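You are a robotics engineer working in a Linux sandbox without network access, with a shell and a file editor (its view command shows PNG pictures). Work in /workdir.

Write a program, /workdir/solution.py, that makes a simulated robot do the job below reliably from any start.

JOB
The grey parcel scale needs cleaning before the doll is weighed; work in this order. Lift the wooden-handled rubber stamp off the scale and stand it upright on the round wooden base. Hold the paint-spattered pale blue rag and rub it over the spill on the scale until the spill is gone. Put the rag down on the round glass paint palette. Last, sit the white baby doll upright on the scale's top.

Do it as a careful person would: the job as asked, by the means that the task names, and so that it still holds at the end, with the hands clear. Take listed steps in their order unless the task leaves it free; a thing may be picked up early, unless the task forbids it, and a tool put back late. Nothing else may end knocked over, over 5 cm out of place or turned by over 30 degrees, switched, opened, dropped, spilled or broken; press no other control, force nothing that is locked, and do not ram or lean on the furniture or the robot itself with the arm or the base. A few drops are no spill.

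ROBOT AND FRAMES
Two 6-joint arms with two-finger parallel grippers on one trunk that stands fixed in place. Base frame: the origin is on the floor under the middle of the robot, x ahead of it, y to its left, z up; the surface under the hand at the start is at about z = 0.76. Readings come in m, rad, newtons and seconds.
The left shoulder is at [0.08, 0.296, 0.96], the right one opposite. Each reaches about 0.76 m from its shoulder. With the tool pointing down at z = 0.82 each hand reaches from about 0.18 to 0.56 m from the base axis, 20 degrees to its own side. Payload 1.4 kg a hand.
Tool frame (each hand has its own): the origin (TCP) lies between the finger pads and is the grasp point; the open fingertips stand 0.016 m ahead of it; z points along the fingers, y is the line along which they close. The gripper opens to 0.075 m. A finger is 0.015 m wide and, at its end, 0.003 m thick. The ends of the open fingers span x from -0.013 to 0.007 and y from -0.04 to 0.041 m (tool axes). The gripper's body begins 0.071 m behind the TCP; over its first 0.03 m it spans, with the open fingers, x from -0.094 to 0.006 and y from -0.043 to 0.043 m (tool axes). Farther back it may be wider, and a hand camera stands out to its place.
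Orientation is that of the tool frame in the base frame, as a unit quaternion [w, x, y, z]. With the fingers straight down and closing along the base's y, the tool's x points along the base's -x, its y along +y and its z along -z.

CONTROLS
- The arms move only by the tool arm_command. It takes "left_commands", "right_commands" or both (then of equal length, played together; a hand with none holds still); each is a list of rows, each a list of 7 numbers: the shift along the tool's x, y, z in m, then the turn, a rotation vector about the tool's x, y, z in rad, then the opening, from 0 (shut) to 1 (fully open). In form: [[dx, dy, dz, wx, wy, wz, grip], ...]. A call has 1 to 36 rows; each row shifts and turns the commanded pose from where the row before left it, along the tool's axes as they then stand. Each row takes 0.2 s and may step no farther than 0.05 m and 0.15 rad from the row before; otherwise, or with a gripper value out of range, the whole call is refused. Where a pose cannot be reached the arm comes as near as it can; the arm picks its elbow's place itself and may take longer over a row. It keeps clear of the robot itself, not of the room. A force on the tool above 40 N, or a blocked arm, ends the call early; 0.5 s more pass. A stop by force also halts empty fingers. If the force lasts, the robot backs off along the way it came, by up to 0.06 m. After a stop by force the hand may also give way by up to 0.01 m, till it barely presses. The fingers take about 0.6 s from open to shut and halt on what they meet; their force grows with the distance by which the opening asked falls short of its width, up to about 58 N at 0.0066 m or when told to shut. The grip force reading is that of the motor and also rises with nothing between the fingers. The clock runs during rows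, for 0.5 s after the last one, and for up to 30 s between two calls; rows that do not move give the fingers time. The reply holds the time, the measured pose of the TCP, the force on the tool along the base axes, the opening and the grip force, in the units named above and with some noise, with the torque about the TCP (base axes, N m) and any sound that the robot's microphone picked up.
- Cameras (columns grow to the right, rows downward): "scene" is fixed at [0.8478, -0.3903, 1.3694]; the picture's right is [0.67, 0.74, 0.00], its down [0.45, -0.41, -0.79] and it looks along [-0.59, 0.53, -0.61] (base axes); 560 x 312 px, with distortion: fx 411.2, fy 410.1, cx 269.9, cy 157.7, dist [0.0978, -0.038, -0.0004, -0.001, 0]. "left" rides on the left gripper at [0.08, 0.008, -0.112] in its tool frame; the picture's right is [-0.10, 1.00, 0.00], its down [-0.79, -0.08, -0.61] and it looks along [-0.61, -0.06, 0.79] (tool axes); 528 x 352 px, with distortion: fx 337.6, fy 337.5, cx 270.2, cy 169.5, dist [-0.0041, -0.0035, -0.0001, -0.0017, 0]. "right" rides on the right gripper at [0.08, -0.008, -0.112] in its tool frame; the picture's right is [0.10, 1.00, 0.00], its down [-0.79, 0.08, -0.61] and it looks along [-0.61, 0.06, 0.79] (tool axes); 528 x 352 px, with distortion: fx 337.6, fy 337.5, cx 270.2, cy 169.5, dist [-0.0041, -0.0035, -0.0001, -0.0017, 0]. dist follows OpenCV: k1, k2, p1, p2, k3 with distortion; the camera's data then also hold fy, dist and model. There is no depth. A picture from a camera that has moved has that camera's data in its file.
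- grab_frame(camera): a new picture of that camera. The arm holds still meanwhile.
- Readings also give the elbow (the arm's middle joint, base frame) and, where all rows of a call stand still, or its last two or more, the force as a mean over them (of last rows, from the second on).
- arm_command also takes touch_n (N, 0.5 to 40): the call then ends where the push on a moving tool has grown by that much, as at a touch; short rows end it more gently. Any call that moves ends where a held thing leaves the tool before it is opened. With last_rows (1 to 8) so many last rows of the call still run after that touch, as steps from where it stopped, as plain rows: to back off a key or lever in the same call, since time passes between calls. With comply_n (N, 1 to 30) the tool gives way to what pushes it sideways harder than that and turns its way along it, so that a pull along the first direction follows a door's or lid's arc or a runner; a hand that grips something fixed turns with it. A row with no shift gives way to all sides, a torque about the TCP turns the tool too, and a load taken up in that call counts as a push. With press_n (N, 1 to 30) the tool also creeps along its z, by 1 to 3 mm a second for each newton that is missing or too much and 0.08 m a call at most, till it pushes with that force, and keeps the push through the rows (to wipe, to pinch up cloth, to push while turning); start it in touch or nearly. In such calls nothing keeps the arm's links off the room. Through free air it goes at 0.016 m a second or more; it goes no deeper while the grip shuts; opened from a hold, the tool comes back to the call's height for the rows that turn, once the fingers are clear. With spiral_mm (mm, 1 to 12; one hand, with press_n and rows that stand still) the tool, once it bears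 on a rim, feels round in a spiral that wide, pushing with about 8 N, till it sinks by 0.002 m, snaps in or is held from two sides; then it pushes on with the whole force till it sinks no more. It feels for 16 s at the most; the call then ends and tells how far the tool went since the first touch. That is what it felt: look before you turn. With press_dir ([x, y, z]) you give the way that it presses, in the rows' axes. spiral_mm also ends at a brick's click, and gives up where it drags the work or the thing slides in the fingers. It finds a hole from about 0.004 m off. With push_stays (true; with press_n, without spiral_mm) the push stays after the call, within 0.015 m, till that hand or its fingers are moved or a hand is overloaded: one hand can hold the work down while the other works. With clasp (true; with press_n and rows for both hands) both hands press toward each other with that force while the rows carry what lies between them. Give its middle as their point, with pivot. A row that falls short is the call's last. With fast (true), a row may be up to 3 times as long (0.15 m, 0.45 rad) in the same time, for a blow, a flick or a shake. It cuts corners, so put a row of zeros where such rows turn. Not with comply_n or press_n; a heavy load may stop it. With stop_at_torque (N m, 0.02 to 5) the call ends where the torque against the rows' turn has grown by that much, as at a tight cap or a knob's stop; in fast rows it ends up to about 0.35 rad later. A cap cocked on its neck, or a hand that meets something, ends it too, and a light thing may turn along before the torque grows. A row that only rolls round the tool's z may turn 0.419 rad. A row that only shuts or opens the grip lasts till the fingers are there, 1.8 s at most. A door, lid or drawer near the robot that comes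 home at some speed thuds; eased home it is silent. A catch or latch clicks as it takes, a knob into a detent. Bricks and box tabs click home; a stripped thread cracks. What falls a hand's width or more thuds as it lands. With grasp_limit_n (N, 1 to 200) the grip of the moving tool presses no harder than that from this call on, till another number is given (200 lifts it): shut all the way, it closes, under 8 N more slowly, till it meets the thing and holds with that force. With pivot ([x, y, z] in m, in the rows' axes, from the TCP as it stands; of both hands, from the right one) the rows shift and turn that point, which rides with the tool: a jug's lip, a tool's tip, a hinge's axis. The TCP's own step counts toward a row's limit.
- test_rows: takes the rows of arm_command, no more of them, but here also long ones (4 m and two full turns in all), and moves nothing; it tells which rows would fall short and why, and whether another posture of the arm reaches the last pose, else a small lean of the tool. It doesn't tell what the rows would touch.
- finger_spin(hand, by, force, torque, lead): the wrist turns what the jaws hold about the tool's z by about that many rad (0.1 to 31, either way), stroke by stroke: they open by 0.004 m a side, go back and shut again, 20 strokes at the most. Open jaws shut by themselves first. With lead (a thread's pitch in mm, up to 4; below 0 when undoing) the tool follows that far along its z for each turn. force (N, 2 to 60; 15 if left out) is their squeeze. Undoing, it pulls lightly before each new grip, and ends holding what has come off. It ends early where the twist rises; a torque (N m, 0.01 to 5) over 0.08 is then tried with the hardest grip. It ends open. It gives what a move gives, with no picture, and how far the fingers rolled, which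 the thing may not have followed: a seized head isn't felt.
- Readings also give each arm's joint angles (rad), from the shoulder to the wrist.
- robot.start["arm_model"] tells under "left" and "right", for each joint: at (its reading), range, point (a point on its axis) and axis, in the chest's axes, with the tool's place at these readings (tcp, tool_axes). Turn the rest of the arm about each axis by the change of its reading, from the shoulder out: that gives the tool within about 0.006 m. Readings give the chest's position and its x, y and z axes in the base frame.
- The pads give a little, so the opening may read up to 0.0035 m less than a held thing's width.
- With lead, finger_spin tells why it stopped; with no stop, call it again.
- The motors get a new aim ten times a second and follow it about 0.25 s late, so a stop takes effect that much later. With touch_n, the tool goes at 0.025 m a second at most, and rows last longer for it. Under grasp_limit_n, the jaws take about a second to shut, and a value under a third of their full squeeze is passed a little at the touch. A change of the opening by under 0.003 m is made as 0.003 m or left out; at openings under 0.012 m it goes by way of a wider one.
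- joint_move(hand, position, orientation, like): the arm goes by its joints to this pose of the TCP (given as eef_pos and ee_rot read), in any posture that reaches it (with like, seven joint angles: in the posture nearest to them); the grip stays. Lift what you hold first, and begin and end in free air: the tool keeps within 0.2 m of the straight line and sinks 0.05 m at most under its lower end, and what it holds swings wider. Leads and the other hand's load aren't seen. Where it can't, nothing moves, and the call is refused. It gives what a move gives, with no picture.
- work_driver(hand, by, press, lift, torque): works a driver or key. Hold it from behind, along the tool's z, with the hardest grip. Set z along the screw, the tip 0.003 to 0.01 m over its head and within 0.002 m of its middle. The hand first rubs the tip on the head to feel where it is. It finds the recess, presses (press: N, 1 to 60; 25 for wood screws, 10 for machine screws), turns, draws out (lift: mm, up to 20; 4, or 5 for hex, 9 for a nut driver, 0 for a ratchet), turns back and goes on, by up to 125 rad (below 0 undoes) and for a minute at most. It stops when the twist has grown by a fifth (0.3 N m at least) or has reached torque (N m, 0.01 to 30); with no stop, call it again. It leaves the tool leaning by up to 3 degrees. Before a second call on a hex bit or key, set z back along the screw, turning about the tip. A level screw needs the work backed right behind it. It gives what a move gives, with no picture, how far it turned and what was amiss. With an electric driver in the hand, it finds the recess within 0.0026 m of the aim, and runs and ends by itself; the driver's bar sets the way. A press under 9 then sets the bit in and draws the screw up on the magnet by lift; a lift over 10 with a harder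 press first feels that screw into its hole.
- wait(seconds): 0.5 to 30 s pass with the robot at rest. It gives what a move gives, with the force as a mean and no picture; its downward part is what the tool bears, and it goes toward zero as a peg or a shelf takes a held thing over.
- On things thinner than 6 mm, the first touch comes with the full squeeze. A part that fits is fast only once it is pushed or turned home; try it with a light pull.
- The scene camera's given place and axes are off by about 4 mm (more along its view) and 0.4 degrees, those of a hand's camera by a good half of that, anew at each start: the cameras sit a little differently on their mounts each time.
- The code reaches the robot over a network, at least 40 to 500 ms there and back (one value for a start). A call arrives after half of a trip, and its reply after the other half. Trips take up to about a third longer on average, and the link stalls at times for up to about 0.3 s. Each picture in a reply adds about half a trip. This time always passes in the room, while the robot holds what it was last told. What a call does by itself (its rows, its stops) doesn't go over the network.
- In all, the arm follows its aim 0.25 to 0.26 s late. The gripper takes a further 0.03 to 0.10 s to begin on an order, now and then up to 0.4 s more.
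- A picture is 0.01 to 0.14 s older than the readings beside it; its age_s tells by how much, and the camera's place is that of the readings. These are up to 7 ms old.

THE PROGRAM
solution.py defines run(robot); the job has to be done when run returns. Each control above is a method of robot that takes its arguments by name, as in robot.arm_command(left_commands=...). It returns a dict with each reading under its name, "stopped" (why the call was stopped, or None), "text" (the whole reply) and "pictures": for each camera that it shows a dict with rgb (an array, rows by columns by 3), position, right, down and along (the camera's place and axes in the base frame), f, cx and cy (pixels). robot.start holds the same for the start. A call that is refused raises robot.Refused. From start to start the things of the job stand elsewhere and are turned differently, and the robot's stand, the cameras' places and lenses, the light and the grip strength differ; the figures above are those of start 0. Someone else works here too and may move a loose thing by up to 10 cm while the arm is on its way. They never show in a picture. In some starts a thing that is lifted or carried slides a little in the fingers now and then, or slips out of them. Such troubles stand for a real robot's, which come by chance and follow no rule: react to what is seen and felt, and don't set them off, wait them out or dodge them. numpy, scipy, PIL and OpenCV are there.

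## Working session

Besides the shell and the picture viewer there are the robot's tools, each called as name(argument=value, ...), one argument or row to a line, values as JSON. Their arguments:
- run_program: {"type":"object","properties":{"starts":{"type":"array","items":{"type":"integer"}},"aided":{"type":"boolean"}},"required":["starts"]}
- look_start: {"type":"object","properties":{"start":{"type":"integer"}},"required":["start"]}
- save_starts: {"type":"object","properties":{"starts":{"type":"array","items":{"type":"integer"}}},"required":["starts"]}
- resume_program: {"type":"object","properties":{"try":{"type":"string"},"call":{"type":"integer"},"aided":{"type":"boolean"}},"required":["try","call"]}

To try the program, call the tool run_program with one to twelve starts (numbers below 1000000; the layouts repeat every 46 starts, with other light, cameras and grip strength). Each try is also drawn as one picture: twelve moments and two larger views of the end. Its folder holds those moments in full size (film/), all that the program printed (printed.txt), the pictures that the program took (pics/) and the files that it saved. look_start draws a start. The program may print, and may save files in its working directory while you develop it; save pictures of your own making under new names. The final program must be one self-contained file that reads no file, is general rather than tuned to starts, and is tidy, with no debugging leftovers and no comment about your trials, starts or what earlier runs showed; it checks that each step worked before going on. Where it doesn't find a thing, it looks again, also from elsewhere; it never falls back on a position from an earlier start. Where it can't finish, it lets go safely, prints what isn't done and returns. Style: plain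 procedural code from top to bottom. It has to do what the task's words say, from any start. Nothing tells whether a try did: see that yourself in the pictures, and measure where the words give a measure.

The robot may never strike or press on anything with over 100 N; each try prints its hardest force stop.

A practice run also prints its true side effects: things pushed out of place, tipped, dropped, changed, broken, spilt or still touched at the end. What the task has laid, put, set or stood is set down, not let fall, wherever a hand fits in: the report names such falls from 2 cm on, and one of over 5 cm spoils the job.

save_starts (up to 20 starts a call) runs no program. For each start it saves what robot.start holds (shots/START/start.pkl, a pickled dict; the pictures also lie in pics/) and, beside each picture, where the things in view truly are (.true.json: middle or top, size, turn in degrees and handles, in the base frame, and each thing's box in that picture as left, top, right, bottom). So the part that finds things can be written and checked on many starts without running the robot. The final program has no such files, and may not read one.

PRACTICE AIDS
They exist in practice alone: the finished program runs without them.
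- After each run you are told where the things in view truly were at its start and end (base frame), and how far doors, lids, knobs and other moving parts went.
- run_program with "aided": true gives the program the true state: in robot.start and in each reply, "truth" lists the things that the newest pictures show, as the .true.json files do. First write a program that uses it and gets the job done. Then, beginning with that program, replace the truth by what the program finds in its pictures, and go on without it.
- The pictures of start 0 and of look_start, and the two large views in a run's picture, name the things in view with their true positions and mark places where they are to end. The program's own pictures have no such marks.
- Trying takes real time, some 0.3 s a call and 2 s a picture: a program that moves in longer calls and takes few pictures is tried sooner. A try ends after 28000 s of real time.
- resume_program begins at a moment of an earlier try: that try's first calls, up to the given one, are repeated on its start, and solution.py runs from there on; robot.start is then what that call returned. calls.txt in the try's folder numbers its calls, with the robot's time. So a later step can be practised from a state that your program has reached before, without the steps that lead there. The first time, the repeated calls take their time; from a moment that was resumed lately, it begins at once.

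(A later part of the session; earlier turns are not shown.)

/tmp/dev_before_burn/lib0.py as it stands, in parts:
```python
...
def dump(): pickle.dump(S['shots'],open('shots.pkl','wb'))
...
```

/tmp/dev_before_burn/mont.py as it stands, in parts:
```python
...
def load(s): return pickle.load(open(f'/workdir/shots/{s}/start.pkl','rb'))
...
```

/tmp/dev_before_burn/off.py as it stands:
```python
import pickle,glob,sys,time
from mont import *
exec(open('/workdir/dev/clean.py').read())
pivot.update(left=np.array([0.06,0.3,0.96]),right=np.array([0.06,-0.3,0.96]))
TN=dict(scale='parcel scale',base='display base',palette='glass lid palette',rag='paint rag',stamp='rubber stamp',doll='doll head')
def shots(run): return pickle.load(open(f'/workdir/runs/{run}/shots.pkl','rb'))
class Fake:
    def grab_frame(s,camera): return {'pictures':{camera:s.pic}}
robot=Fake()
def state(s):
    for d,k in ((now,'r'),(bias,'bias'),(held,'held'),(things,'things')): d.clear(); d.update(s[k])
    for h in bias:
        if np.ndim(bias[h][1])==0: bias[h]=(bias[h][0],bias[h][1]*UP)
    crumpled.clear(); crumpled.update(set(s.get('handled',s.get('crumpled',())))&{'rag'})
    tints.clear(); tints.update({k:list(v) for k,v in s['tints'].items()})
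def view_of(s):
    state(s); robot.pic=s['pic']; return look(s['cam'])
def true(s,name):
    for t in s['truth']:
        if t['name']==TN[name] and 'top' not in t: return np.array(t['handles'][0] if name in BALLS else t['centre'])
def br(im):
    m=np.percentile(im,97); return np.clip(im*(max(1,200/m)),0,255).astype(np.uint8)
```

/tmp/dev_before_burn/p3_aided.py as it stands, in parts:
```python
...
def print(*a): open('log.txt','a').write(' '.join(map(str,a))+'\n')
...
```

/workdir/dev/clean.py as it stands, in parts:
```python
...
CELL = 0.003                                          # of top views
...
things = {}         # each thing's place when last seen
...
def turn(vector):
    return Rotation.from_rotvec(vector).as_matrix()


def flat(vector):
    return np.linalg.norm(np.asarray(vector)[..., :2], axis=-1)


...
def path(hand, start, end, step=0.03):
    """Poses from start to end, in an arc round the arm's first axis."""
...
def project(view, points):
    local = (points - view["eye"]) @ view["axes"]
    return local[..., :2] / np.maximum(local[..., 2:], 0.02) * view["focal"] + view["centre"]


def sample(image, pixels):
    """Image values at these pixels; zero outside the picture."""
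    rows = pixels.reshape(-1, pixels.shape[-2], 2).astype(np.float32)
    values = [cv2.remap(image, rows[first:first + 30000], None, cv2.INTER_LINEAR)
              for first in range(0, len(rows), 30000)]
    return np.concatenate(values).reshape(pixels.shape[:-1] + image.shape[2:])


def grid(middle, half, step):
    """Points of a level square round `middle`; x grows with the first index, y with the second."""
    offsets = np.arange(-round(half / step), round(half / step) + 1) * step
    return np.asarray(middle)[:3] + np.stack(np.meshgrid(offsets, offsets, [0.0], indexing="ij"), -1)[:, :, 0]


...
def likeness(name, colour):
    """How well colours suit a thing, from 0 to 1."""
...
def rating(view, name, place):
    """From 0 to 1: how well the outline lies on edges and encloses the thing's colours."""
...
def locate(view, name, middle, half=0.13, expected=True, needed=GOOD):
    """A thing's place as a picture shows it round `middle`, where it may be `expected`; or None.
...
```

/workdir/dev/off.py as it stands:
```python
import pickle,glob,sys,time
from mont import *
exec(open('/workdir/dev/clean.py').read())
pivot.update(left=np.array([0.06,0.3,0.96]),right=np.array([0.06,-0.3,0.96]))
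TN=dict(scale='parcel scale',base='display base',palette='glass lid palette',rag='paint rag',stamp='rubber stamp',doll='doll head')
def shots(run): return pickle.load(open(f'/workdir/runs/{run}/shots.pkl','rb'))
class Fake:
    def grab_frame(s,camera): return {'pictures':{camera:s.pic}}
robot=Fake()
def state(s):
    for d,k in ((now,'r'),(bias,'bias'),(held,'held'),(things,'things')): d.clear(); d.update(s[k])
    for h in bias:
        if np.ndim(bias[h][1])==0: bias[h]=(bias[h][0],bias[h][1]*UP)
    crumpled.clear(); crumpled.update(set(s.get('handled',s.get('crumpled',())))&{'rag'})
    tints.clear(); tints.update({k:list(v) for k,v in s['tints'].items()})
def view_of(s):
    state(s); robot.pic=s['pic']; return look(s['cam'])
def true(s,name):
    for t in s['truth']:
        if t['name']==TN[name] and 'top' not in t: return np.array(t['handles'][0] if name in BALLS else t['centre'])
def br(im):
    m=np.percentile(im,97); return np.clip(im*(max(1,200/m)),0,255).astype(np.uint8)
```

run_program(
  starts=[5001,5035,4069,6003,6010,6014,6021,6028,6033,6040],
  aided=true,
)

```text
start 5001: the program ran to its end; ended at 75 s after 70 calls; force stops 0; side effects: none; picture: runs/056_start5001/film.png
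truly, at the start (base frame, m): rubber stamp middle [0.339, 0.083, 0.817], turned -34.0 degrees; display base top [0.473, -0.11, 0.771], turned 117.0 degrees; paint rag middle [0.253, 0.308, 0.761], its own corners [[0.143, 0.401, 0.761], [0.158, 0.204, 0.761], [0.356, 0.218, 0.761], [0.341, 0.415, 0.761]], 100% lying open; glass lid palette middle [0.491, 0.323, 0.768], turned -76.0 degrees; baby doll middle [0.317, -0.245, 0.795], turned 67.0 degrees; parcel scale pan top [0.298, 0.07, 0.778], turned -90.0 degrees; parcel scale middle [0.28, 0.07, 0.769], turned -90.0 degrees; doll head middle [0.315, -0.244, 0.86], turned to 0.0 degrees (shut 0.0, open 90.0); doll right arm middle [0.314, -0.206, 0.805], turned to -0.0 degrees (shut 0.0, open 60.0); doll right leg middle [0.299, -0.209, 0.771], turned to 0.0 degrees (shut 0.0, open 80.0); doll left arm middle [0.286, -0.27, 0.805], turned to -0.0 degrees (shut 0.0, open 60.0); moss bag middle [0.529, 0.04, 0.77]; display base middle [0.473, -0.11, 0.766], turned 117.0 degrees; doll left leg middle [0.278, -0.256, 0.771], turned to 0.0 degrees (shut 0.0, open 80.0); glue trimming middle [0.602, 0.138, 0.761], its own corners [[0.588, 0.151, 0.761], [0.603, 0.132, 0.761], [0.614, 0.13, 0.761], [0.615, 0.137, 0.761]], 100% lying open; silicone finger cap middle [0.448, 0.458, 0.767], turned 161.0 degrees
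truly, at the end (base frame, m): display base top [0.473, -0.11, 0.771], turned 117.0 degrees; paint rag middle [0.253, 0.308, 0.761], its own corners [[0.143, 0.401, 0.761], [0.158, 0.204, 0.761], [0.356, 0.218, 0.761], [0.341, 0.415, 0.761]], 100% lying open; glass lid palette middle [0.491, 0.323, 0.768], turned -76.0 degrees; baby doll middle [0.317, -0.245, 0.795], turned 67.0 degrees; parcel scale middle [0.28, 0.07, 0.769], turned -90.0 degrees; doll head middle [0.315, -0.244, 0.86], turned to 0.0 degrees (shut 0.0, open 90.0); doll left arm middle [0.286, -0.27, 0.805], turned to -0.0 degrees (shut 0.0, open 60.0); doll right arm middle [0.314, -0.206, 0.805], turned to -0.0 degrees (shut 0.0, open 60.0); doll left leg middle [0.278, -0.256, 0.771], turned to 0.0 degrees (shut 0.0, open 80.0); doll right leg middle [0.299, -0.209, 0.771], turned to 0.0 degrees (shut 0.0, open 80.0); display base middle [0.473, -0.11, 0.766], turned 117.0 degrees; moss bag middle [0.529, 0.04, 0.77]
truly, parts that move: doll head turns from 0 (shut) to 90 (open) degrees: 0 at the start, 0 to 0 on the way, 0 at the end; doll right arm turns from 0 (shut) to 60 (open) degrees: -0 at the start, -0 to -0 on the way, -0 at the end; doll right leg turns from 0 (shut) to 80 (open) degrees: 0 at the start, 0 to 0 on the way, 0 at the end; doll left arm turns from 0 (shut) to 60 (open) degrees: -0 at the start, -0 to -0 on the way, -0 at the end; doll left leg turns from 0 (shut) to 80 (open) degrees: 0 at the start, 0 to 0 on the way, 0 at the end; glue gun trigger turns from 0 (shut) to 17 (open) degrees: -0 at the start, -0 to -0 on the way, -0 at the end; parcel scale tare button slides from 0 (shut) to 2 (open) mm: -0 at the start, -0 to -0 on the way, -0 at the end

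start 5035: the program ran to its end; ended at 74 s after 65 calls; force stops 0; side effects: none; picture: runs/056_start5035/film.png
truly, at the start (base frame, m): rubber stamp middle [0.357, 0.073, 0.817], turned 74.0 degrees; display base top [0.516, -0.143, 0.771], turned -122.0 degrees; paint rag middle [0.253, 0.308, 0.761], its own corners [[0.143, 0.401, 0.761], [0.158, 0.204, 0.761], [0.356, 0.218, 0.761], [0.341, 0.415, 0.761]], 100% lying open; glass lid palette middle [0.484, 0.292, 0.768], turned 75.0 degrees; baby doll middle [0.228, -0.196, 0.795], turned 173.0 degrees; parcel scale pan top [0.298, 0.07, 0.778], turned -90.0 degrees; doll head middle [0.228, -0.198, 0.86], turned to -0.0 degrees (shut 0.0, open 90.0); doll left arm middle [0.26, -0.218, 0.805], turned to -0.0 degrees (shut 0.0, open 60.0); parcel scale tare button middle [0.194, 0.015, 0.779], slid to -0.0 (shut 0.0, open 0.002); parcel scale middle [0.28, 0.07, 0.769], turned -90.0 degrees; doll left leg middle [0.25, -0.23, 0.771], turned to -0.0 degrees (shut 0.0, open 80.0); doll right leg middle [0.199, -0.224, 0.771], turned to -0.0 degrees (shut 0.0, open 80.0); display base middle [0.516, -0.143, 0.766], turned -122.0 degrees; moss bag middle [0.529, 0.04, 0.77]; silicone finger cap middle [0.448, 0.458, 0.767], turned 161.0 degrees; glue trimming middle [0.602, 0.138, 0.761], its own corners [[0.588, 0.151, 0.761], [0.603, 0.132, 0.761], [0.614, 0.13, 0.761], [0.615, 0.137, 0.761]], 100% lying open
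truly, at the end (base frame, m): rubber stamp middle [0.357, 0.073, 0.817], turned 74.0 degrees; display base top [0.516, -0.143, 0.771], turned -122.0 degrees; paint rag middle [0.253, 0.308, 0.761], its own corners [[0.143, 0.401, 0.761], [0.158, 0.204, 0.761], [0.356, 0.218, 0.761], [0.341, 0.415, 0.761]], 100% lying open; glass lid palette middle [0.484, 0.292, 0.768], turned 75.0 degrees; baby doll middle [0.228, -0.196, 0.795], turned 173.0 degrees; parcel scale tare button middle [0.194, 0.015, 0.779], slid to -0.0 (shut 0.0, open 0.002); doll head middle [0.228, -0.198, 0.86], turned to -0.0 degrees (shut 0.0, open 90.0); parcel scale middle [0.28, 0.07, 0.769], turned -90.0 degrees; doll left arm middle [0.26, -0.218, 0.805], turned to -0.0 degrees (shut 0.0, open 60.0); doll right arm middle [0.191, -0.21, 0.805], turned to -0.0 degrees (shut 0.0, open 60.0); doll left leg middle [0.25, -0.23, 0.771], turned to -0.0 degrees (shut 0.0, open 80.0); doll right leg middle [0.199, -0.224, 0.771], turned to -0.0 degrees (shut 0.0, open 80.0); moss bag middle [0.529, 0.04, 0.77]; display base middle [0.516, -0.143, 0.766], turned -122.0 degrees
truly, parts that move: doll head turns from 0 (shut) to 90 (open) degrees: -0 at the start, -0 to -0 on the way, -0 at the end; doll left arm turns from 0 (shut) to 60 (open) degrees: -0 at the start, -0 to -0 on the way, -0 at the end; parcel scale tare button slides from 0 (shut) to 2 (open) mm: -0 at the start, -0 to -0 on the way, -0 at the end; doll left leg turns from 0 (shut) to 80 (open) degrees: -0 at the start, -0 to -0 on the way, -0 at the end; doll right leg turns from 0 (shut) to 80 (open) degrees: -0 at the start, -0 to -0 on the way, -0 at the end; glue gun trigger turns from 0 (shut) to 17 (open) degrees: -0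 at the start, -0 to -0 on the way, -0 at the end; doll right arm turns from 0 (shut) to 60 (open) degrees: -0 at the start, -0 to -0 on the way, -0 at the end

start 4069: the program ran to its end; ended at 77 s after 67 calls; force stops 0; side effects: none; picture: runs/056_start4069/film.png
truly, at the start (base frame, m): rubber stamp middle [0.357, 0.073, 0.817], turned 74.0 degrees; display base top [0.516, -0.143, 0.771], turned -122.0 degrees; paint rag middle [0.253, 0.308, 0.761], its own corners [[0.143, 0.401, 0.761], [0.158, 0.204, 0.761], [0.356, 0.218, 0.761], [0.341, 0.415, 0.761]], 100% lying open; glass lid palette middle [0.484, 0.292, 0.768], turned 75.0 degrees; baby doll middle [0.228, -0.196, 0.795], turned 173.0 degrees; parcel scale pan top [0.298, 0.07, 0.778], turned -90.0 degrees; doll head middle [0.228, -0.198, 0.86], turned to 0.0 degrees (shut 0.0, open 90.0); parcel scale tare button middle [0.194, 0.015, 0.779], slid to -0.0 (shut 0.0, open 0.002); parcel scale middle [0.28, 0.07, 0.769], turned -90.0 degrees; doll left arm middle [0.26, -0.218, 0.805], turned to -0.0 degrees (shut 0.0, open 60.0); doll right arm middle [0.191, -0.21, 0.805], turned to -0.0 degrees (shut 0.0, open 60.0); doll right leg middle [0.199, -0.224, 0.771], turned to -0.0 degrees (shut 0.0, open 80.0); display base middle [0.516, -0.143, 0.766], turned -122.0 degrees; moss bag middle [0.529, 0.04, 0.77]; silicone finger cap middle [0.448, 0.457, 0.767], turned 161.0 degrees; yarn comb middle [0.67, -0.09, 0.762], turned -82.0 degrees
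truly, at the end (base frame, m): rubber stamp middle [0.357, 0.073, 0.817], turned 74.0 degrees; display base top [0.516, -0.143, 0.771], turned -122.0 degrees; paint rag middle [0.253, 0.308, 0.761], its own corners [[0.143, 0.401, 0.761], [0.158, 0.204, 0.761], [0.356, 0.218, 0.761], [0.341, 0.415, 0.761]], 100% lying open; glass lid palette middle [0.484, 0.292, 0.768], turned 75.0 degrees; baby doll middle [0.228, -0.196, 0.795], turned 173.0 degrees; parcel scale pan top [0.298, 0.07, 0.778], turned -90.0 degrees; parcel scale tare button middle [0.194, 0.015, 0.779], slid to -0.0 (shut 0.0, open 0.002); parcel scale middle [0.28, 0.07, 0.769], turned -90.0 degrees; doll head middle [0.228, -0.198, 0.86], turned to 0.0 degrees (shut 0.0, open 90.0); doll left arm middle [0.26, -0.218, 0.805], turned to -0.0 degrees (shut 0.0, open 60.0); doll right arm middle [0.191, -0.21, 0.805], turned to -0.0 degrees (shut 0.0, open 60.0); doll left leg middle [0.25, -0.23, 0.771], turned to -0.0 degrees (shut 0.0, open 80.0); doll right leg middle [0.199, -0.224, 0.771], turned to -0.0 degrees (shut 0.0, open 80.0); moss bag middle [0.529, 0.04, 0.77]; display base middle [0.516, -0.143, 0.766], turned -122.0 degrees
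truly, parts that move: doll head turns from 0 (shut) to 90 (open) degrees: 0 at the start, 0 to 0 on the way, 0 at the end; parcel scale tare button slides from 0 (shut) to 2 (open) mm: -0 at the start, -0 to -0 on the way, -0 at the end; doll left arm turns from 0 (shut) to 60 (open) degrees: -0 at the start, -0 to -0 on the way, -0 at the end; doll right arm turns from 0 (shut) to 60 (open) degrees: -0 at the start, -0 to -0 on the way, -0 at the end; doll right leg turns from 0 (shut) to 80 (open) degrees: -0 at the start, -0 to -0 on the way, -0 at the end; doll left leg turns from 0 (shut) to 80 (open) degrees: -0 at the start, -0 to -0 on the way, -0 at the end; glue gun trigger turns from 0 (shut) to 17 (open) degrees: -0 at the start, -0 to -0 on the way, -0 at the end

start 6003: the program ran to its end; ended at 79 s after 69 calls; force stops 0; side effects: none; picture: runs/056_start6003/film.png
truly, at the start (base frame, m): rubber stamp middle [0.339, 0.116, 0.817], turned 95.0 degrees; display base top [0.525, -0.06, 0.771], turned 172.0 degrees; paint rag middle [0.253, 0.358, 0.761], its own corners [[0.143, 0.451, 0.761], [0.158, 0.254, 0.761], [0.356, 0.268, 0.761], [0.341, 0.465, 0.761]], 100% lying open; glass lid palette middle [0.493, 0.329, 0.768], turned 162.0 degrees; baby doll middle [0.33, -0.121, 0.795], turned -138.0 degrees; parcel scale pan top [0.298, 0.12, 0.778], turned -90.0 degrees; doll head middle [0.331, -0.123, 0.86], turned to 0.0 degrees (shut 0.0, open 90.0); doll left arm middle [0.368, -0.111, 0.805], turned to -0.0 degrees (shut 0.0, open 60.0); doll right arm middle [0.317, -0.158, 0.805], turned to -0.0 degrees (shut 0.0, open 60.0); parcel scale tare button middle [0.194, 0.065, 0.779], slid to -0.0 (shut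 0.0, open 0.002); doll left leg middle [0.37, -0.127, 0.771], turned to -0.0 degrees (shut 0.0, open 80.0); doll right leg middle [0.332, -0.161, 0.771], turned to 0.0 degrees (shut 0.0, open 80.0); parcel scale middle [0.28, 0.12, 0.769], turned -90.0 degrees; display base middle [0.525, -0.06, 0.766], turned 172.0 degrees; moss bag middle [0.529, 0.09, 0.77]; silicone finger cap middle [0.448, 0.507, 0.767], turned 161.0 degrees
truly, at the end (base frame, m): rubber stamp middle [0.339, 0.116, 0.817], turned 95.0 degrees; display base top [0.525, -0.06, 0.771], turned 172.0 degrees; paint rag middle [0.253, 0.358, 0.761], its own corners [[0.143, 0.451, 0.761], [0.158, 0.254, 0.761], [0.356, 0.268, 0.761], [0.341, 0.465, 0.761]], 100% lying open; glass lid palette middle [0.493, 0.329, 0.768], turned 162.0 degrees; baby doll middle [0.33, -0.121, 0.795], turned -138.0 degrees; parcel scale pan top [0.298, 0.12, 0.778], turned -90.0 degrees; doll head middle [0.331, -0.123, 0.86], turned to 0.0 degrees (shut 0.0, open 90.0); parcel scale tare button middle [0.194, 0.065, 0.779], slid to -0.0 (shut 0.0, open 0.002); doll left arm middle [0.368, -0.111, 0.805], turned to -0.0 degrees (shut 0.0, open 60.0); doll right arm middle [0.317, -0.158, 0.805], turned to -0.0 degrees (shut 0.0, open 60.0); parcel scale middle [0.28, 0.12, 0.769], turned -90.0 degrees; doll left leg middle [0.37, -0.127, 0.771], turned to -0.0 degrees (shut 0.0, open 80.0); doll right leg middle [0.332, -0.161, 0.771], turned to 0.0 degrees (shut 0.0, open 80.0); display base middle [0.525, -0.06, 0.766], turned 172.0 degrees; moss bag middle [0.529, 0.09, 0.77]
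truly, parts that move: doll head turns from 0 (shut) to 90 (open) degrees: 0 at the start, 0 to 0 on the way, 0 at the end; doll left arm turns from 0 (shut) to 60 (open) degrees: -0 at the start, -0 to -0 on the way, -0 at the end; doll right arm turns from 0 (shut) to 60 (open) degrees: -0 at the start, -0 to -0 on the way, -0 at the end; parcel scale tare button slides from 0 (shut) to 2 (open) mm: -0 at the start, -0 to -0 on the way, -0 at the end; doll left leg turns from 0 (shut) to 80 (open) degrees: -0 at the start, -0 to -0 on the way, -0 at the end; doll right leg turns from 0 (shut) to 80 (open) degrees: 0 at the start, 0 to 0 on the way, 0 at the end; glue gun trigger turns from 0 (shut) to 17 (open) degrees: -0 at the start, -0 to -0 on the way, -0 at the end; glue gun stand turns from 70 (shut) to 0 (open) degrees: 0 at the start, 0 to 0 on the way, 0 at the end

start 6010: the program ran to its end; ended at 66 s after 65 calls; force stops 0; side effects: none; picture: runs/056_start6010/film.png
truly, at the start (base frame, m): rubber stamp middle [0.341, 0.102, 0.817], turned 69.0 degrees; display base top [0.423, -0.159, 0.771], turned -36.0 degrees; paint rag middle [0.253, 0.358, 0.761], its own corners [[0.143, 0.451, 0.761], [0.158, 0.254, 0.761], [0.356, 0.268, 0.761], [0.341, 0.465, 0.761]], 100% lying open; glass lid palette middle [0.461, 0.359, 0.768], turned 92.0 degrees; baby doll middle [0.214, -0.162, 0.795], turned -138.0 degrees; parcel scale pan top [0.298, 0.12, 0.778], turned -90.0 degrees; doll head middle [0.215, -0.164, 0.86], turned to 0.0 degrees (shut 0.0, open 90.0); doll left arm middle [0.252, -0.152, 0.805], turned to -0.0 degrees (shut 0.0, open 60.0); parcel scale middle [0.28, 0.12, 0.769], turned -90.0 degrees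; parcel scale tare button middle [0.194, 0.065, 0.779], slid to -0.0 (shut 0.0, open 0.002); doll left leg middle [0.254, -0.168, 0.771], turned to -0.0 degrees (shut 0.0, open 80.0); doll right arm middle [0.201, -0.199, 0.805], turned to -0.0 degrees (shut 0.0, open 60.0); doll right leg middle [0.216, -0.202, 0.771], turned to 0.0 degrees (shut 0.0, open 80.0); display base middle [0.423, -0.159, 0.766], turned -36.0 degrees; moss bag middle [0.529, 0.09, 0.77]; silicone finger cap middle [0.448, 0.507, 0.767], turned 161.0 degrees
truly, at the end (base frame, m): rubber stamp middle [0.341, 0.102, 0.817], turned 69.0 degrees; display base top [0.423, -0.159, 0.771], turned -36.0 degrees; paint rag middle [0.253, 0.358, 0.761], its own corners [[0.143, 0.451, 0.761], [0.158, 0.254, 0.761], [0.356, 0.268, 0.761], [0.341, 0.465, 0.761]], 100% lying open; glass lid palette middle [0.461, 0.359, 0.768], turned 92.0 degrees; baby doll middle [0.214, -0.162, 0.795], turned -138.0 degrees; parcel scale pan top [0.298, 0.12, 0.778], turned -90.0 degrees; doll head middle [0.215, -0.164, 0.86], turned to 0.0 degrees (shut 0.0, open 90.0); doll left arm middle [0.252, -0.152, 0.805], turned to -0.0 degrees (shut 0.0, open 60.0); parcel scale tare button middle [0.194, 0.065, 0.779], slid to -0.0 (shut 0.0, open 0.002); parcel scale middle [0.28, 0.12, 0.769], turned -90.0 degrees; doll left leg middle [0.254, -0.168, 0.771], turned to -0.0 degrees (shut 0.0, open 80.0); doll right arm middle [0.201, -0.199, 0.805], turned to -0.0 degrees (shut 0.0, open 60.0); doll right leg middle [0.216, -0.202, 0.771], turned to 0.0 degrees (shut 0.0, open 80.0); display base middle [0.423, -0.159, 0.766], turned -36.0 degrees; moss bag middle [0.529, 0.09, 0.77]
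truly, parts that move: doll head turns from 0 (shut) to 90 (open) degrees: 0 at the start, 0 to 0 on the way, 0 at the end; doll left arm turns from 0 (shut) to 60 (open) degrees: -0 at the start, -0 to -0 on the way, -0 at the end; parcel scale tare button slides from 0 (shut) to 2 (open) mm: -0 at the start, -0 to -0 on the way, -0 at the end; doll left leg turns from 0 (shut) to 80 (open) degrees: -0 at the start, -0 to -0 on the way, -0 at the end; doll right arm turns from 0 (shut) to 60 (open) degrees: -0 at the start, -0 to -0 on the way, -0 at the end; doll right leg turns from 0 (shut) to 80 (open) degrees: 0 at the start, 0 to 0 on the way, 0 at the end

start 6014: the program ran to its end; ended at 64 s after 65 calls; force stops 0; side effects: none; picture: runs/056_start6014/film.png
truly, at the start (base frame, m): rubber stamp middle [0.331, 0.066, 0.817], turned 123.0 degrees; display base top [0.487, -0.08, 0.771], turned 42.0 degrees; paint rag middle [0.253, 0.308, 0.761], its own corners [[0.143, 0.401, 0.761], [0.158, 0.204, 0.761], [0.356, 0.218, 0.761], [0.341, 0.415, 0.761]], 100% lying open; glass lid palette middle [0.476, 0.316, 0.768], turned 156.0 degrees; baby doll middle [0.286, -0.093, 0.795], turned 67.0 degrees; parcel scale pan top [0.298, 0.07, 0.778], turned -90.0 degrees; doll head middle [0.284, -0.092, 0.86], turned to -0.0 degrees (shut 0.0, open 90.0); doll right arm middle [0.283, -0.054, 0.805], turned to -0.0 degrees (shut 0.0, open 60.0); doll left arm middle [0.256, -0.118, 0.805], turned to -0.0 degrees (shut 0.0, open 60.0); doll right leg middle [0.267, -0.057, 0.771], turned to -0.0 degrees (shut 0.0, open 80.0); doll left leg middle [0.247, -0.104, 0.771], turned to 0.0 degrees (shut 0.0, open 80.0); parcel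 scale middle [0.28, 0.07, 0.769], turned -90.0 degrees; parcel scale tare button middle [0.194, 0.015, 0.779], slid to -0.0 (shut 0.0, open 0.002); display base middle [0.487, -0.08, 0.766], turned 42.0 degrees; moss bag middle [0.529, 0.04, 0.77]; silicone finger cap middle [0.448, 0.457, 0.767], turned 161.0 degrees
truly, at the end (base frame, m): rubber stamp middle [0.331, 0.066, 0.817], turned 123.0 degrees; display base top [0.487, -0.08, 0.771], turned 42.0 degrees; paint rag middle [0.253, 0.308, 0.761], its own corners [[0.143, 0.401, 0.761], [0.158, 0.204, 0.761], [0.356, 0.218, 0.761], [0.341, 0.415, 0.761]], 100% lying open; glass lid palette middle [0.476, 0.316, 0.768], turned 156.0 degrees; baby doll middle [0.286, -0.093, 0.795], turned 67.0 degrees; parcel scale pan top [0.298, 0.07, 0.778], turned -90.0 degrees; doll head middle [0.284, -0.092, 0.86], turned to -0.0 degrees (shut 0.0, open 90.0); doll right arm middle [0.283, -0.054, 0.805], turned to -0.0 degrees (shut 0.0, open 60.0); doll left arm middle [0.256, -0.118, 0.805], turned to -0.0 degrees (shut 0.0, open 60.0); parcel scale tare button middle [0.194, 0.015, 0.779], slid to -0.0 (shut 0.0, open 0.002); doll right leg middle [0.267, -0.057, 0.771], turned to -0.0 degrees (shut 0.0, open 80.0); doll left leg middle [0.247, -0.104, 0.771], turned to 0.0 degrees (shut 0.0, open 80.0); parcel scale middle [0.28, 0.07, 0.769], turned -90.0 degrees; display base middle [0.487, -0.08, 0.766], turned 42.0 degrees; moss bag middle [0.529, 0.04, 0.77]
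truly, parts that move: doll head turns from 0 (shut) to 90 (open) degrees: -0 at the start, -0 to -0 on the way, -0 at the end; doll right arm turns from 0 (shut) to 60 (open) degrees: -0 at the start, -0 to -0 on the way, -0 at the end; doll left arm turns from 0 (shut) to 60 (open) degrees: -0 at the start, -0 to -0 on the way, -0 at the end; doll right leg turns from 0 (shut) to 80 (open) degrees: -0 at the start, -0 to -0 on the way, -0 at the end; doll left leg turns from 0 (shut) to 80 (open) degrees: 0 at the start, 0 to 0 on the way, 0 at the end; parcel scale tare button slides from 0 (shut) to 2 (open) mm: -0 at the start, -0 to -0 on the way, -0 at the end; glue gun trigger turns from 0 (shut) to 17 (open) degrees: -0 at the start, -0 to -0 on the way, -0 at the end; loaded glue stick slides from 0 (shut) to 110 (open) mm: 0 at the start, 0 to 0 on the way, 0 at the end

start 6021: the program ran to its end; ended at 66 s after 64 calls; force stops 0; side effects: none; picture: runs/056_start6021/film.png
truly, at the start (base frame, m): rubber stamp middle [0.41, 0.104, 0.817], turned 82.0 degrees; display base top [0.461, -0.085, 0.771], turned -15.0 degrees; paint rag middle [0.303, 0.358, 0.761], its own corners [[0.193, 0.451, 0.761], [0.208, 0.254, 0.761], [0.406, 0.268, 0.761], [0.391, 0.465, 0.761]], 100% lying open; glass lid palette middle [0.524, 0.335, 0.768], turned 64.0 degrees; baby doll middle [0.247, -0.066, 0.795], turned -172.0 degrees; parcel scale pan top [0.348, 0.12, 0.778], turned -90.0 degrees; doll head middle [0.247, -0.068, 0.86], turned to -0.0 degrees (shut 0.0, open 90.0); doll left arm middle [0.284, -0.08, 0.805], turned to -0.0 degrees (shut 0.0, open 60.0); doll left leg middle [0.276, -0.093, 0.771], turned to 0.0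 degrees (shut 0.0, open 80.0); doll right leg middle [0.226, -0.1, 0.771], turned to 0.0 degrees (shut 0.0, open 80.0); parcel scale tare button middle [0.244, 0.065, 0.779], slid to -0.0 (shut 0.0, open 0.002); parcel scale middle [0.33, 0.12, 0.769], turned -90.0 degrees; display base middle [0.461, -0.085, 0.766], turned -15.0 degrees; moss bag middle [0.579, 0.09, 0.77]; silicone finger cap middle [0.498, 0.507, 0.767], turned 161.0 degrees; silicone finger cap middle [0.55, 0.523, 0.767], turned -137.0 degrees
truly, at the end (base frame, m): rubber stamp middle [0.41, 0.104, 0.817], turned 82.0 degrees; display base top [0.461, -0.085, 0.771], turned -15.0 degrees; paint rag middle [0.303, 0.358, 0.761], its own corners [[0.193, 0.451, 0.761], [0.208, 0.254, 0.761], [0.406, 0.268, 0.761], [0.391, 0.465, 0.761]], 100% lying open; glass lid palette middle [0.524, 0.335, 0.768], turned 64.0 degrees; baby doll middle [0.247, -0.066, 0.795], turned -172.0 degrees; parcel scale pan top [0.348, 0.12, 0.778], turned -90.0 degrees; doll head middle [0.247, -0.068, 0.86], turned to -0.0 degrees (shut 0.0, open 90.0); doll left arm middle [0.284, -0.08, 0.805], turned to -0.0 degrees (shut 0.0, open 60.0); doll right arm middle [0.215, -0.089, 0.805], turned to -0.0 degrees (shut 0.0, open 60.0); parcel scale tare button middle [0.244, 0.065, 0.779], slid to -0.0 (shut 0.0, open 0.002); doll left leg middle [0.276, -0.093, 0.771], turned to 0.0 degrees (shut 0.0, open 80.0); doll right leg middle [0.226, -0.1, 0.771], turned to 0.0 degrees (shut 0.0, open 80.0); parcel scale middle [0.33, 0.12, 0.769], turned -90.0 degrees; display base middle [0.461, -0.085, 0.766], turned -15.0 degrees; moss bag middle [0.579, 0.09, 0.77]
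truly, parts that move: doll head turns from 0 (shut) to 90 (open) degrees: -0 at the start, -0 to -0 on the way, -0 at the end; doll left arm turns from 0 (shut) to 60 (open) degrees: -0 at the start, -0 to -0 on the way, -0 at the end; doll left leg turns from 0 (shut) to 80 (open) degrees: 0 at the start, 0 to 0 on the way, 0 at the end; doll right leg turns from 0 (shut) to 80 (open) degrees: 0 at the start, 0 to 0 on the way, 0 at the end; parcel scale tare button slides from 0 (shut) to 2 (open) mm: -0 at the start, -0 to -0 on the way, -0 at the end; doll right arm turns from 0 (shut) to 60 (open) degrees: -0 at the start, -0 to -0 on the way, -0 at the end; glue gun trigger turns from 0 (shut) to 17 (open) degrees: -0 at the start, -0 to -0 on the way, -0 at the end

start 6028: the program ran to its end; ended at 73 s after 64 calls; force stops 0; side effects: none; picture: runs/056_start6028/film.png
truly, at the start (base frame, m): rubber stamp middle [0.433, 0.107, 0.817], turned -140.0 degrees; display base top [0.647, -0.09, 0.771], turned -123.0 degrees; paint rag middle [0.353, 0.358, 0.761], its own corners [[0.243, 0.451, 0.761], [0.258, 0.254, 0.761], [0.456, 0.268, 0.761], [0.441, 0.465, 0.761]], 100% lying open; glass lid palette middle [0.585, 0.366, 0.768], turned 14.0 degrees; baby doll middle [0.287, -0.089, 0.795], turned 123.0 degrees; parcel scale pan top [0.398, 0.12, 0.778], turned -90.0 degrees; doll head middle [0.285, -0.09, 0.86], turned to -0.0 degrees (shut 0.0, open 90.0); doll right arm middle [0.253, -0.07, 0.805], turned to -0.0 degrees (shut 0.0, open 60.0); doll left arm middle [0.291, -0.128, 0.805], turned to -0.0 degrees (shut 0.0, open 60.0); doll right leg middle [0.247, -0.085, 0.771], turned to 0.0 degrees (shut 0.0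, open 80.0); doll left leg middle [0.275, -0.127, 0.771], turned to -0.0 degrees (shut 0.0, open 80.0); parcel scale tare button middle [0.294, 0.065, 0.779], slid to -0.0 (shut 0.0, open 0.002); parcel scale middle [0.38, 0.12, 0.769], turned -90.0 degrees; moss bag middle [0.629, 0.09, 0.77]; silicone finger cap middle [0.548, 0.507, 0.767], turned 161.0 degrees; display base middle [0.647, -0.09, 0.766], turned -123.0 degrees
truly, at the end (base frame, m): rubber stamp middle [0.433, 0.107, 0.817], turned -140.0 degrees; display base top [0.647, -0.09, 0.771], turned -123.0 degrees; paint rag middle [0.353, 0.358, 0.761], its own corners [[0.243, 0.451, 0.761], [0.258, 0.254, 0.761], [0.456, 0.268, 0.761], [0.441, 0.465, 0.761]], 100% lying open; glass lid palette middle [0.585, 0.366, 0.768], turned 14.0 degrees; baby doll middle [0.287, -0.089, 0.795], turned 123.0 degrees; doll head middle [0.285, -0.09, 0.86], turned to -0.0 degrees (shut 0.0, open 90.0); doll right arm middle [0.253, -0.07, 0.805], turned to -0.0 degrees (shut 0.0, open 60.0); doll left arm middle [0.291, -0.128, 0.805], turned to -0.0 degrees (shut 0.0, open 60.0); doll right leg middle [0.247, -0.085, 0.771], turned to 0.0 degrees (shut 0.0, open 80.0); parcel scale tare button middle [0.294, 0.065, 0.779], slid to -0.0 (shut 0.0, open 0.002); doll left leg middle [0.275, -0.127, 0.771], turned to -0.0 degrees (shut 0.0, open 80.0); parcel scale middle [0.38, 0.12, 0.769], turned -90.0 degrees; moss bag middle [0.629, 0.09, 0.77]; display base middle [0.647, -0.09, 0.766], turned -123.0 degrees
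truly, parts that move: doll head turns from 0 (shut) to 90 (open) degrees: -0 at the start, -0 to -0 on the way, -0 at the end; doll right arm turns from 0 (shut) to 60 (open) degrees: -0 at the start, -0 to -0 on the way, -0 at the end; doll left arm turns from 0 (shut) to 60 (open) degrees: -0 at the start, -0 to -0 on the way, -0 at the end; doll right leg turns from 0 (shut) to 80 (open) degrees: 0 at the start, 0 to 0 on the way, 0 at the end; doll left leg turns from 0 (shut) to 80 (open) degrees: -0 at the start, -0 to -0 on the way, -0 at the end; parcel scale tare button slides from 0 (shut) to 2 (open) mm: -0 at the start, -0 to -0 on the way, -0 at the end

start 6033: the program ran to its end; ended at 68 s after 64 calls; force stops 0; side effects: none; picture: runs/056_start6033/film.png
truly, at the start (base frame, m): rubber stamp middle [0.509, 0.059, 0.817], turned 3.0 degrees; display base top [0.555, -0.183, 0.771], turned -66.0 degrees; paint rag middle [0.403, 0.308, 0.761], its own corners [[0.293, 0.401, 0.761], [0.308, 0.204, 0.761], [0.506, 0.218, 0.761], [0.491, 0.415, 0.761]], 100% lying open; glass lid palette middle [0.641, 0.302, 0.768], turned 90.0 degrees; baby doll middle [0.325, -0.243, 0.795], turned -10.0 degrees; parcel scale pan top [0.448, 0.07, 0.778], turned -90.0 degrees; doll head middle [0.325, -0.241, 0.86], turned to 0.0 degrees (shut 0.0, open 90.0); doll left arm middle [0.294, -0.219, 0.805], turned to -0.0 degrees (shut 0.0, open 60.0); parcel scale tare button middle [0.344, 0.015, 0.779], slid to -0.0 (shut 0.0, open 0.002); doll right arm middle [0.362, -0.231, 0.805], turned to -0.0 degrees (shut 0.0, open 60.0); doll left leg middle [0.305, -0.208, 0.771], turned to -0.0 degrees (shut 0.0, open 80.0); doll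 right leg middle [0.356, -0.217, 0.771], turned to 0.0 degrees (shut 0.0, open 80.0); parcel scale middle [0.43, 0.07, 0.769], turned -90.0 degrees; display base middle [0.555, -0.183, 0.766], turned -66.0 degrees; moss bag middle [0.679, 0.04, 0.77]; silicone finger cap middle [0.598, 0.458, 0.767], turned 161.0 degrees
truly, at the end (base frame, m): rubber stamp middle [0.509, 0.059, 0.817], turned 3.0 degrees; display base top [0.555, -0.183, 0.771], turned -66.0 degrees; paint rag middle [0.403, 0.308, 0.761], its own corners [[0.293, 0.401, 0.761], [0.308, 0.204, 0.761], [0.506, 0.218, 0.761], [0.491, 0.415, 0.761]], 100% lying open; glass lid palette middle [0.641, 0.302, 0.768], turned 90.0 degrees; baby doll middle [0.325, -0.243, 0.795], turned -10.0 degrees; parcel scale pan top [0.448, 0.07, 0.778], turned -90.0 degrees; parcel scale tare button middle [0.344, 0.015, 0.779], slid to -0.0 (shut 0.0, open 0.002); doll head middle [0.325, -0.241, 0.86], turned to 0.0 degrees (shut 0.0, open 90.0); doll left arm middle [0.294, -0.219, 0.805], turned to -0.0 degrees (shut 0.0, open 60.0); doll left leg middle [0.305, -0.208, 0.771], turned to -0.0 degrees (shut 0.0, open 80.0); parcel scale middle [0.43, 0.07, 0.769], turned -90.0 degrees; doll right arm middle [0.362, -0.231, 0.805], turned to -0.0 degrees (shut 0.0, open 60.0); doll right leg middle [0.356, -0.217, 0.771], turned to 0.0 degrees (shut 0.0, open 80.0); display base middle [0.555, -0.183, 0.766], turned -66.0 degrees
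truly, parts that move: doll head turns from 0 (shut) to 90 (open) degrees: 0 at the start, 0 to 0 on the way, 0 at the end; doll left arm turns from 0 (shut) to 60 (open) degrees: -0 at the start, -0 to -0 on the way, -0 at the end; parcel scale tare button slides from 0 (shut) to 2 (open) mm: -0 at the start, -0 to -0 on the way, -0 at the end; doll right arm turns from 0 (shut) to 60 (open) degrees: -0 at the start, -0 to -0 on the way, -0 at the end; doll left leg turns from 0 (shut) to 80 (open) degrees: -0 at the start, -0 to -0 on the way, -0 at the end; doll right leg turns from 0 (shut) to 80 (open) degrees: 0 at the start, 0 to 0 on the way, 0 at the end; glue gun trigger turns from 0 (shut) to 17 (open) degrees: -0 at the start, -0 to -0 on the way, -0 at the end

start 6040: the program ran to its end; ended at 73 s after 66 calls; force stops 0; side effects: none; picture: runs/056_start6040/film.png
truly, at the start (base frame, m): rubber stamp middle [0.335, 0.109, 0.817], turned -86.0 degrees; display base top [0.545, -0.071, 0.771], turned -89.0 degrees; paint rag middle [0.253, 0.358, 0.761], its own corners [[0.143, 0.451, 0.761], [0.158, 0.254, 0.761], [0.356, 0.268, 0.761], [0.341, 0.465, 0.761]], 100% lying open; glass lid palette middle [0.467, 0.365, 0.768], turned 172.0 degrees; baby doll middle [0.211, -0.113, 0.795], turned -76.0 degrees; parcel scale pan top [0.298, 0.12, 0.778], turned -90.0 degrees; doll head middle [0.213, -0.113, 0.86], turned to 0.0 degrees (shut 0.0, open 90.0); doll left arm middle [0.22, -0.075, 0.805], turned to -0.0 degrees (shut 0.0, open 60.0); doll right arm middle [0.237, -0.142, 0.805], turned to -0.0 degrees (shut 0.0, open 60.0); doll left leg middle [0.235, -0.081, 0.771], turned to -0.0 degrees (shut 0.0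, open 80.0); doll right leg middle [0.247, -0.13, 0.771], turned to 0.0 degrees (shut 0.0, open 80.0); parcel scale tare button middle [0.194, 0.065, 0.779], slid to -0.0 (shut 0.0, open 0.002); parcel scale middle [0.28, 0.12, 0.769], turned -90.0 degrees; display base middle [0.545, -0.071, 0.766], turned -89.0 degrees; moss bag middle [0.529, 0.09, 0.77]; silicone finger cap middle [0.448, 0.507, 0.767], turned 161.0 degrees
truly, at the end (base frame, m): rubber stamp middle [0.335, 0.109, 0.817], turned -86.0 degrees; display base top [0.545, -0.071, 0.771], turned -89.0 degrees; paint rag middle [0.253, 0.358, 0.761], its own corners [[0.143, 0.451, 0.761], [0.158, 0.254, 0.761], [0.356, 0.268, 0.761], [0.341, 0.465, 0.761]], 100% lying open; glass lid palette middle [0.467, 0.365, 0.768], turned 172.0 degrees; baby doll middle [0.211, -0.113, 0.795], turned -76.0 degrees; parcel scale pan top [0.298, 0.12, 0.778], turned -90.0 degrees; doll head middle [0.213, -0.113, 0.86], turned to 0.0 degrees (shut 0.0, open 90.0); doll left arm middle [0.22, -0.075, 0.805], turned to -0.0 degrees (shut 0.0, open 60.0); doll right arm middle [0.237, -0.142, 0.805], turned to -0.0 degrees (shut 0.0, open 60.0); doll left leg middle [0.235, -0.081, 0.771], turned to -0.0 degrees (shut 0.0, open 80.0); parcel scale tare button middle [0.194, 0.065, 0.779], slid to -0.0 (shut 0.0, open 0.002); doll right leg middle [0.247, -0.13, 0.771], turned to 0.0 degrees (shut 0.0, open 80.0); parcel scale middle [0.28, 0.12, 0.769], turned -90.0 degrees; moss bag middle [0.529, 0.09, 0.77]; display base middle [0.545, -0.071, 0.766], turned -89.0 degrees
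truly, parts that move: doll head turns from 0 (shut) to 90 (open) degrees: 0 at the start, 0 to 0 on the way, 0 at the end; doll left arm turns from 0 (shut) to 60 (open) degrees: -0 at the start, -0 to -0 on the way, -0 at the end; doll right arm turns from 0 (shut) to 60 (open) degrees: -0 at the start, -0 to -0 on the way, -0 at the end; doll left leg turns from 0 (shut) to 80 (open) degrees: -0 at the start, -0 to -0 on the way, -0 at the end; doll right leg turns from 0 (shut) to 80 (open) degrees: 0 at the start, 0 to 0 on the way, 0 at the end; parcel scale tare button slides from 0 (shut) to 2 (open) mm: -0 at the start, -0 to -0 on the way, -0 at the end; glue gun trigger turns from 0 (shut) to 17 (open) degrees: -0 at the start, -0 to -0 on the way, -0 at the end
```

```bash
cd /workdir/dev; cp clean.py ../solution.py; cat > t_false.py <<'E'
# every search picture x every thing: what does the search accept, and how good does it rate it?
from off import *
import os
part=int(sys.argv[1]); out=[]
RUNS=sorted(os.path.basename(d) for d in glob.glob('/workdir/runs/056_*'))[part::2]
ORDER=dict(scale=[],palette=['scale'],base=['scale','palette'],rag=['scale','palette','base'],doll=['scale','palette'],stamp=['scale','palette','base'])
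def spatter(v,p):
    cells=p[:3]+(grid(np.zeros(3),0.09,CELL)@turn([0,0,p[3]]).T); px=project(v,cells); cl=sample(v['clear'],px)>0.9; c=sample(v['colour'],px)[cl]
    return (float((c[:,2]<-0.15).mean()),float(likeness('rag',c).mean())) if len(c) else (0,0)
for run in RUNS:
    S=shots(run); T={n:true(S[-1],n) for n in TN}
    for i,s in enumerate(S):
        if 'search' not in s: continue
        for name in TN:
            if s['cam']=='left' and name in('base','stamp','doll') or s['cam']=='right' and name in('rag','palette'): continue
            v=view_of(s); known={k:x for k,x in things.items() if k in ORDER[name]}; things.clear(); things.update(known)
            p=locate(v,name,s['search'],0.27,False)
            if p is not None:
                out.append((run,i,s['cam'],name,p,float(flat(p[:3]-T[name])),float(rating(v,name,p)),spatter(v,p) if name=='rag' else None))
pickle.dump(out,open(f'false{part}.pkl','wb'))
E
export OMP_NUM_THREADS=1 OPENBLAS_NUM_THREADS=1; (timeout 570 python t_false.py 0 > o0.txt 2>&1 &) ; timeout 570 python t_false.py 1 > o1.txt 2>&1; sleep 8; cat o0.txt o1.txt; ls -la false*.pkl
```

```text
-rw-r--r-- 1 agent agent 15553 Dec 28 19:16 false0.pkl
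-rw-r--r-- 1 agent agent 15254 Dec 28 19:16 false1.pkl
```

```bash
cd /workdir/dev; python - <<'E'
import pickle,numpy as np
D=pickle.load(open('false0.pkl','rb'))+pickle.load(open('false1.pkl','rb'))
piv=np.array([[0.06,0.3],[0.06,-0.3]])
for name in ('scale','palette','base','rag','doll','stamp'):
    R=[d for d in D if d[3]==name]; good=[d for d in R if d[5]<0.05]; bad=[d for d in R if d[5]>=0.05]
    print(name,'true',len(good),'rating',np.round(np.percentile([d[6] for d in good],[0,10,50]),2),'false',len(bad), 'runs with true',len({d[0] for d in good}))
    if name=='rag': print('   spatter of true',np.round(sorted(d[7][0] for d in good),3))
    for d in bad: print('   ',d[0],d[1],d[2],np.round(d[4],2),'off',round(d[5],2),'r',round(d[6],2),'reach',np.round(np.linalg.norm(piv-d[4][:2],axis=1),2),d[7] and np.round(d[7],3))
E
```

```text
scale true 83 rating [0.48 0.57 0.69] false 9 runs with true 10
    056_start4069 7 right [ 0.32 -0.52  0.78  0.02] off 0.59 r 0.63 reach [0.86 0.34] None
    056_start5035 6 right [ 0.26 -0.5   0.78  0.04] off 0.57 r 0.62 reach [0.83 0.28] None
    056_start6010 24 left [ 0.8  -0.03  0.77  1.46] off 0.54 r 0.74 reach [0.81 0.78] None
    056_start6021 24 left [ 0.85 -0.03  0.77  1.47] off 0.54 r 0.74 reach [0.85 0.83] None
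    056_start5001 14 right [ 0.75 -0.03  0.77  3.13] off 0.48 r 0.54 reach [0.76 0.74] None
    056_start6003 9 right [ 0.22  0.11  0.78 -0.  ] off 0.06 r 0.57 reach [0.25 0.44] None
    056_start6028 5 right [ 0.4  -0.49  0.78  1.59] off 0.61 r 0.61 reach [0.86 0.38] None
    056_start6028 12 right [ 0.79 -0.57  0.78  6.06] off 0.8 r 0.53 reach [1.14 0.78] None
    056_start6040 24 left [ 0.8  -0.03  0.77  1.47] off 0.54 r 0.72 reach [0.81 0.79] None
palette true 53 rating [0.53 0.57 0.71] false 0 runs with true 10
base true 53 rating [0.51 0.64 0.78] false 0 runs with true 10
rag true 48 rating [0.35 0.4  0.46] false 6 runs with true 10
   spatter of true [0.033 0.045 0.046 0.055 0.055 0.056 0.057 0.06  0.062 0.062 0.063 0.064
 0.065 0.065 0.067 0.067 0.067 0.069 0.07  0.07  0.07  0.07  0.071 0.071
 0.071 0.071 0.071 0.071 0.074 0.074 0.075 0.075 0.076 0.078 0.079 0.085
 0.086 0.088 0.088 0.091 0.091 0.091 0.097 0.102 0.105 0.108 0.11  0.111]
    056_start4069 25 left [ 0.79 -0.08  0.76  1.48] off 0.66 r 0.58 reach [0.82 0.76] [0.    0.732]
    056_start4069 27 left [0.57 0.07 0.76 0.05] off 0.4 r 0.55 reach [0.56 0.63] [0.    0.679]
    056_start5035 24 left [ 0.8  -0.06  0.76  1.48] off 0.66 r 0.54 reach [0.82 0.78] [0.    0.627]
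    056_start6010 24 left [ 0.78 -0.02  0.76  1.47] off 0.64 r 0.43 reach [0.78 0.77] [0.    0.559]
    056_start5001 25 left [ 0.78 -0.06  0.76  1.5 ] off 0.64 r 0.52 reach [0.8  0.75] [0.    0.634]
    056_start6014 24 left [ 0.78 -0.07  0.76  1.49] off 0.64 r 0.55 reach [0.81 0.76] [0.    0.708]
doll true 25 rating [0.53 0.62 0.7 ] false 2 runs with true 10
    056_start6033 14 right [ 0.54  0.13  0.87 -0.  ] off 0.42 r 0.64 reach [0.51 0.64] None
    056_start6033 15 right [ 0.47  0.2   0.87 -0.  ] off 0.46 r 0.71 reach [0.42 0.65] None
stamp true 25 rating [0.89 0.97 0.99] false 0 runs with true 9
```

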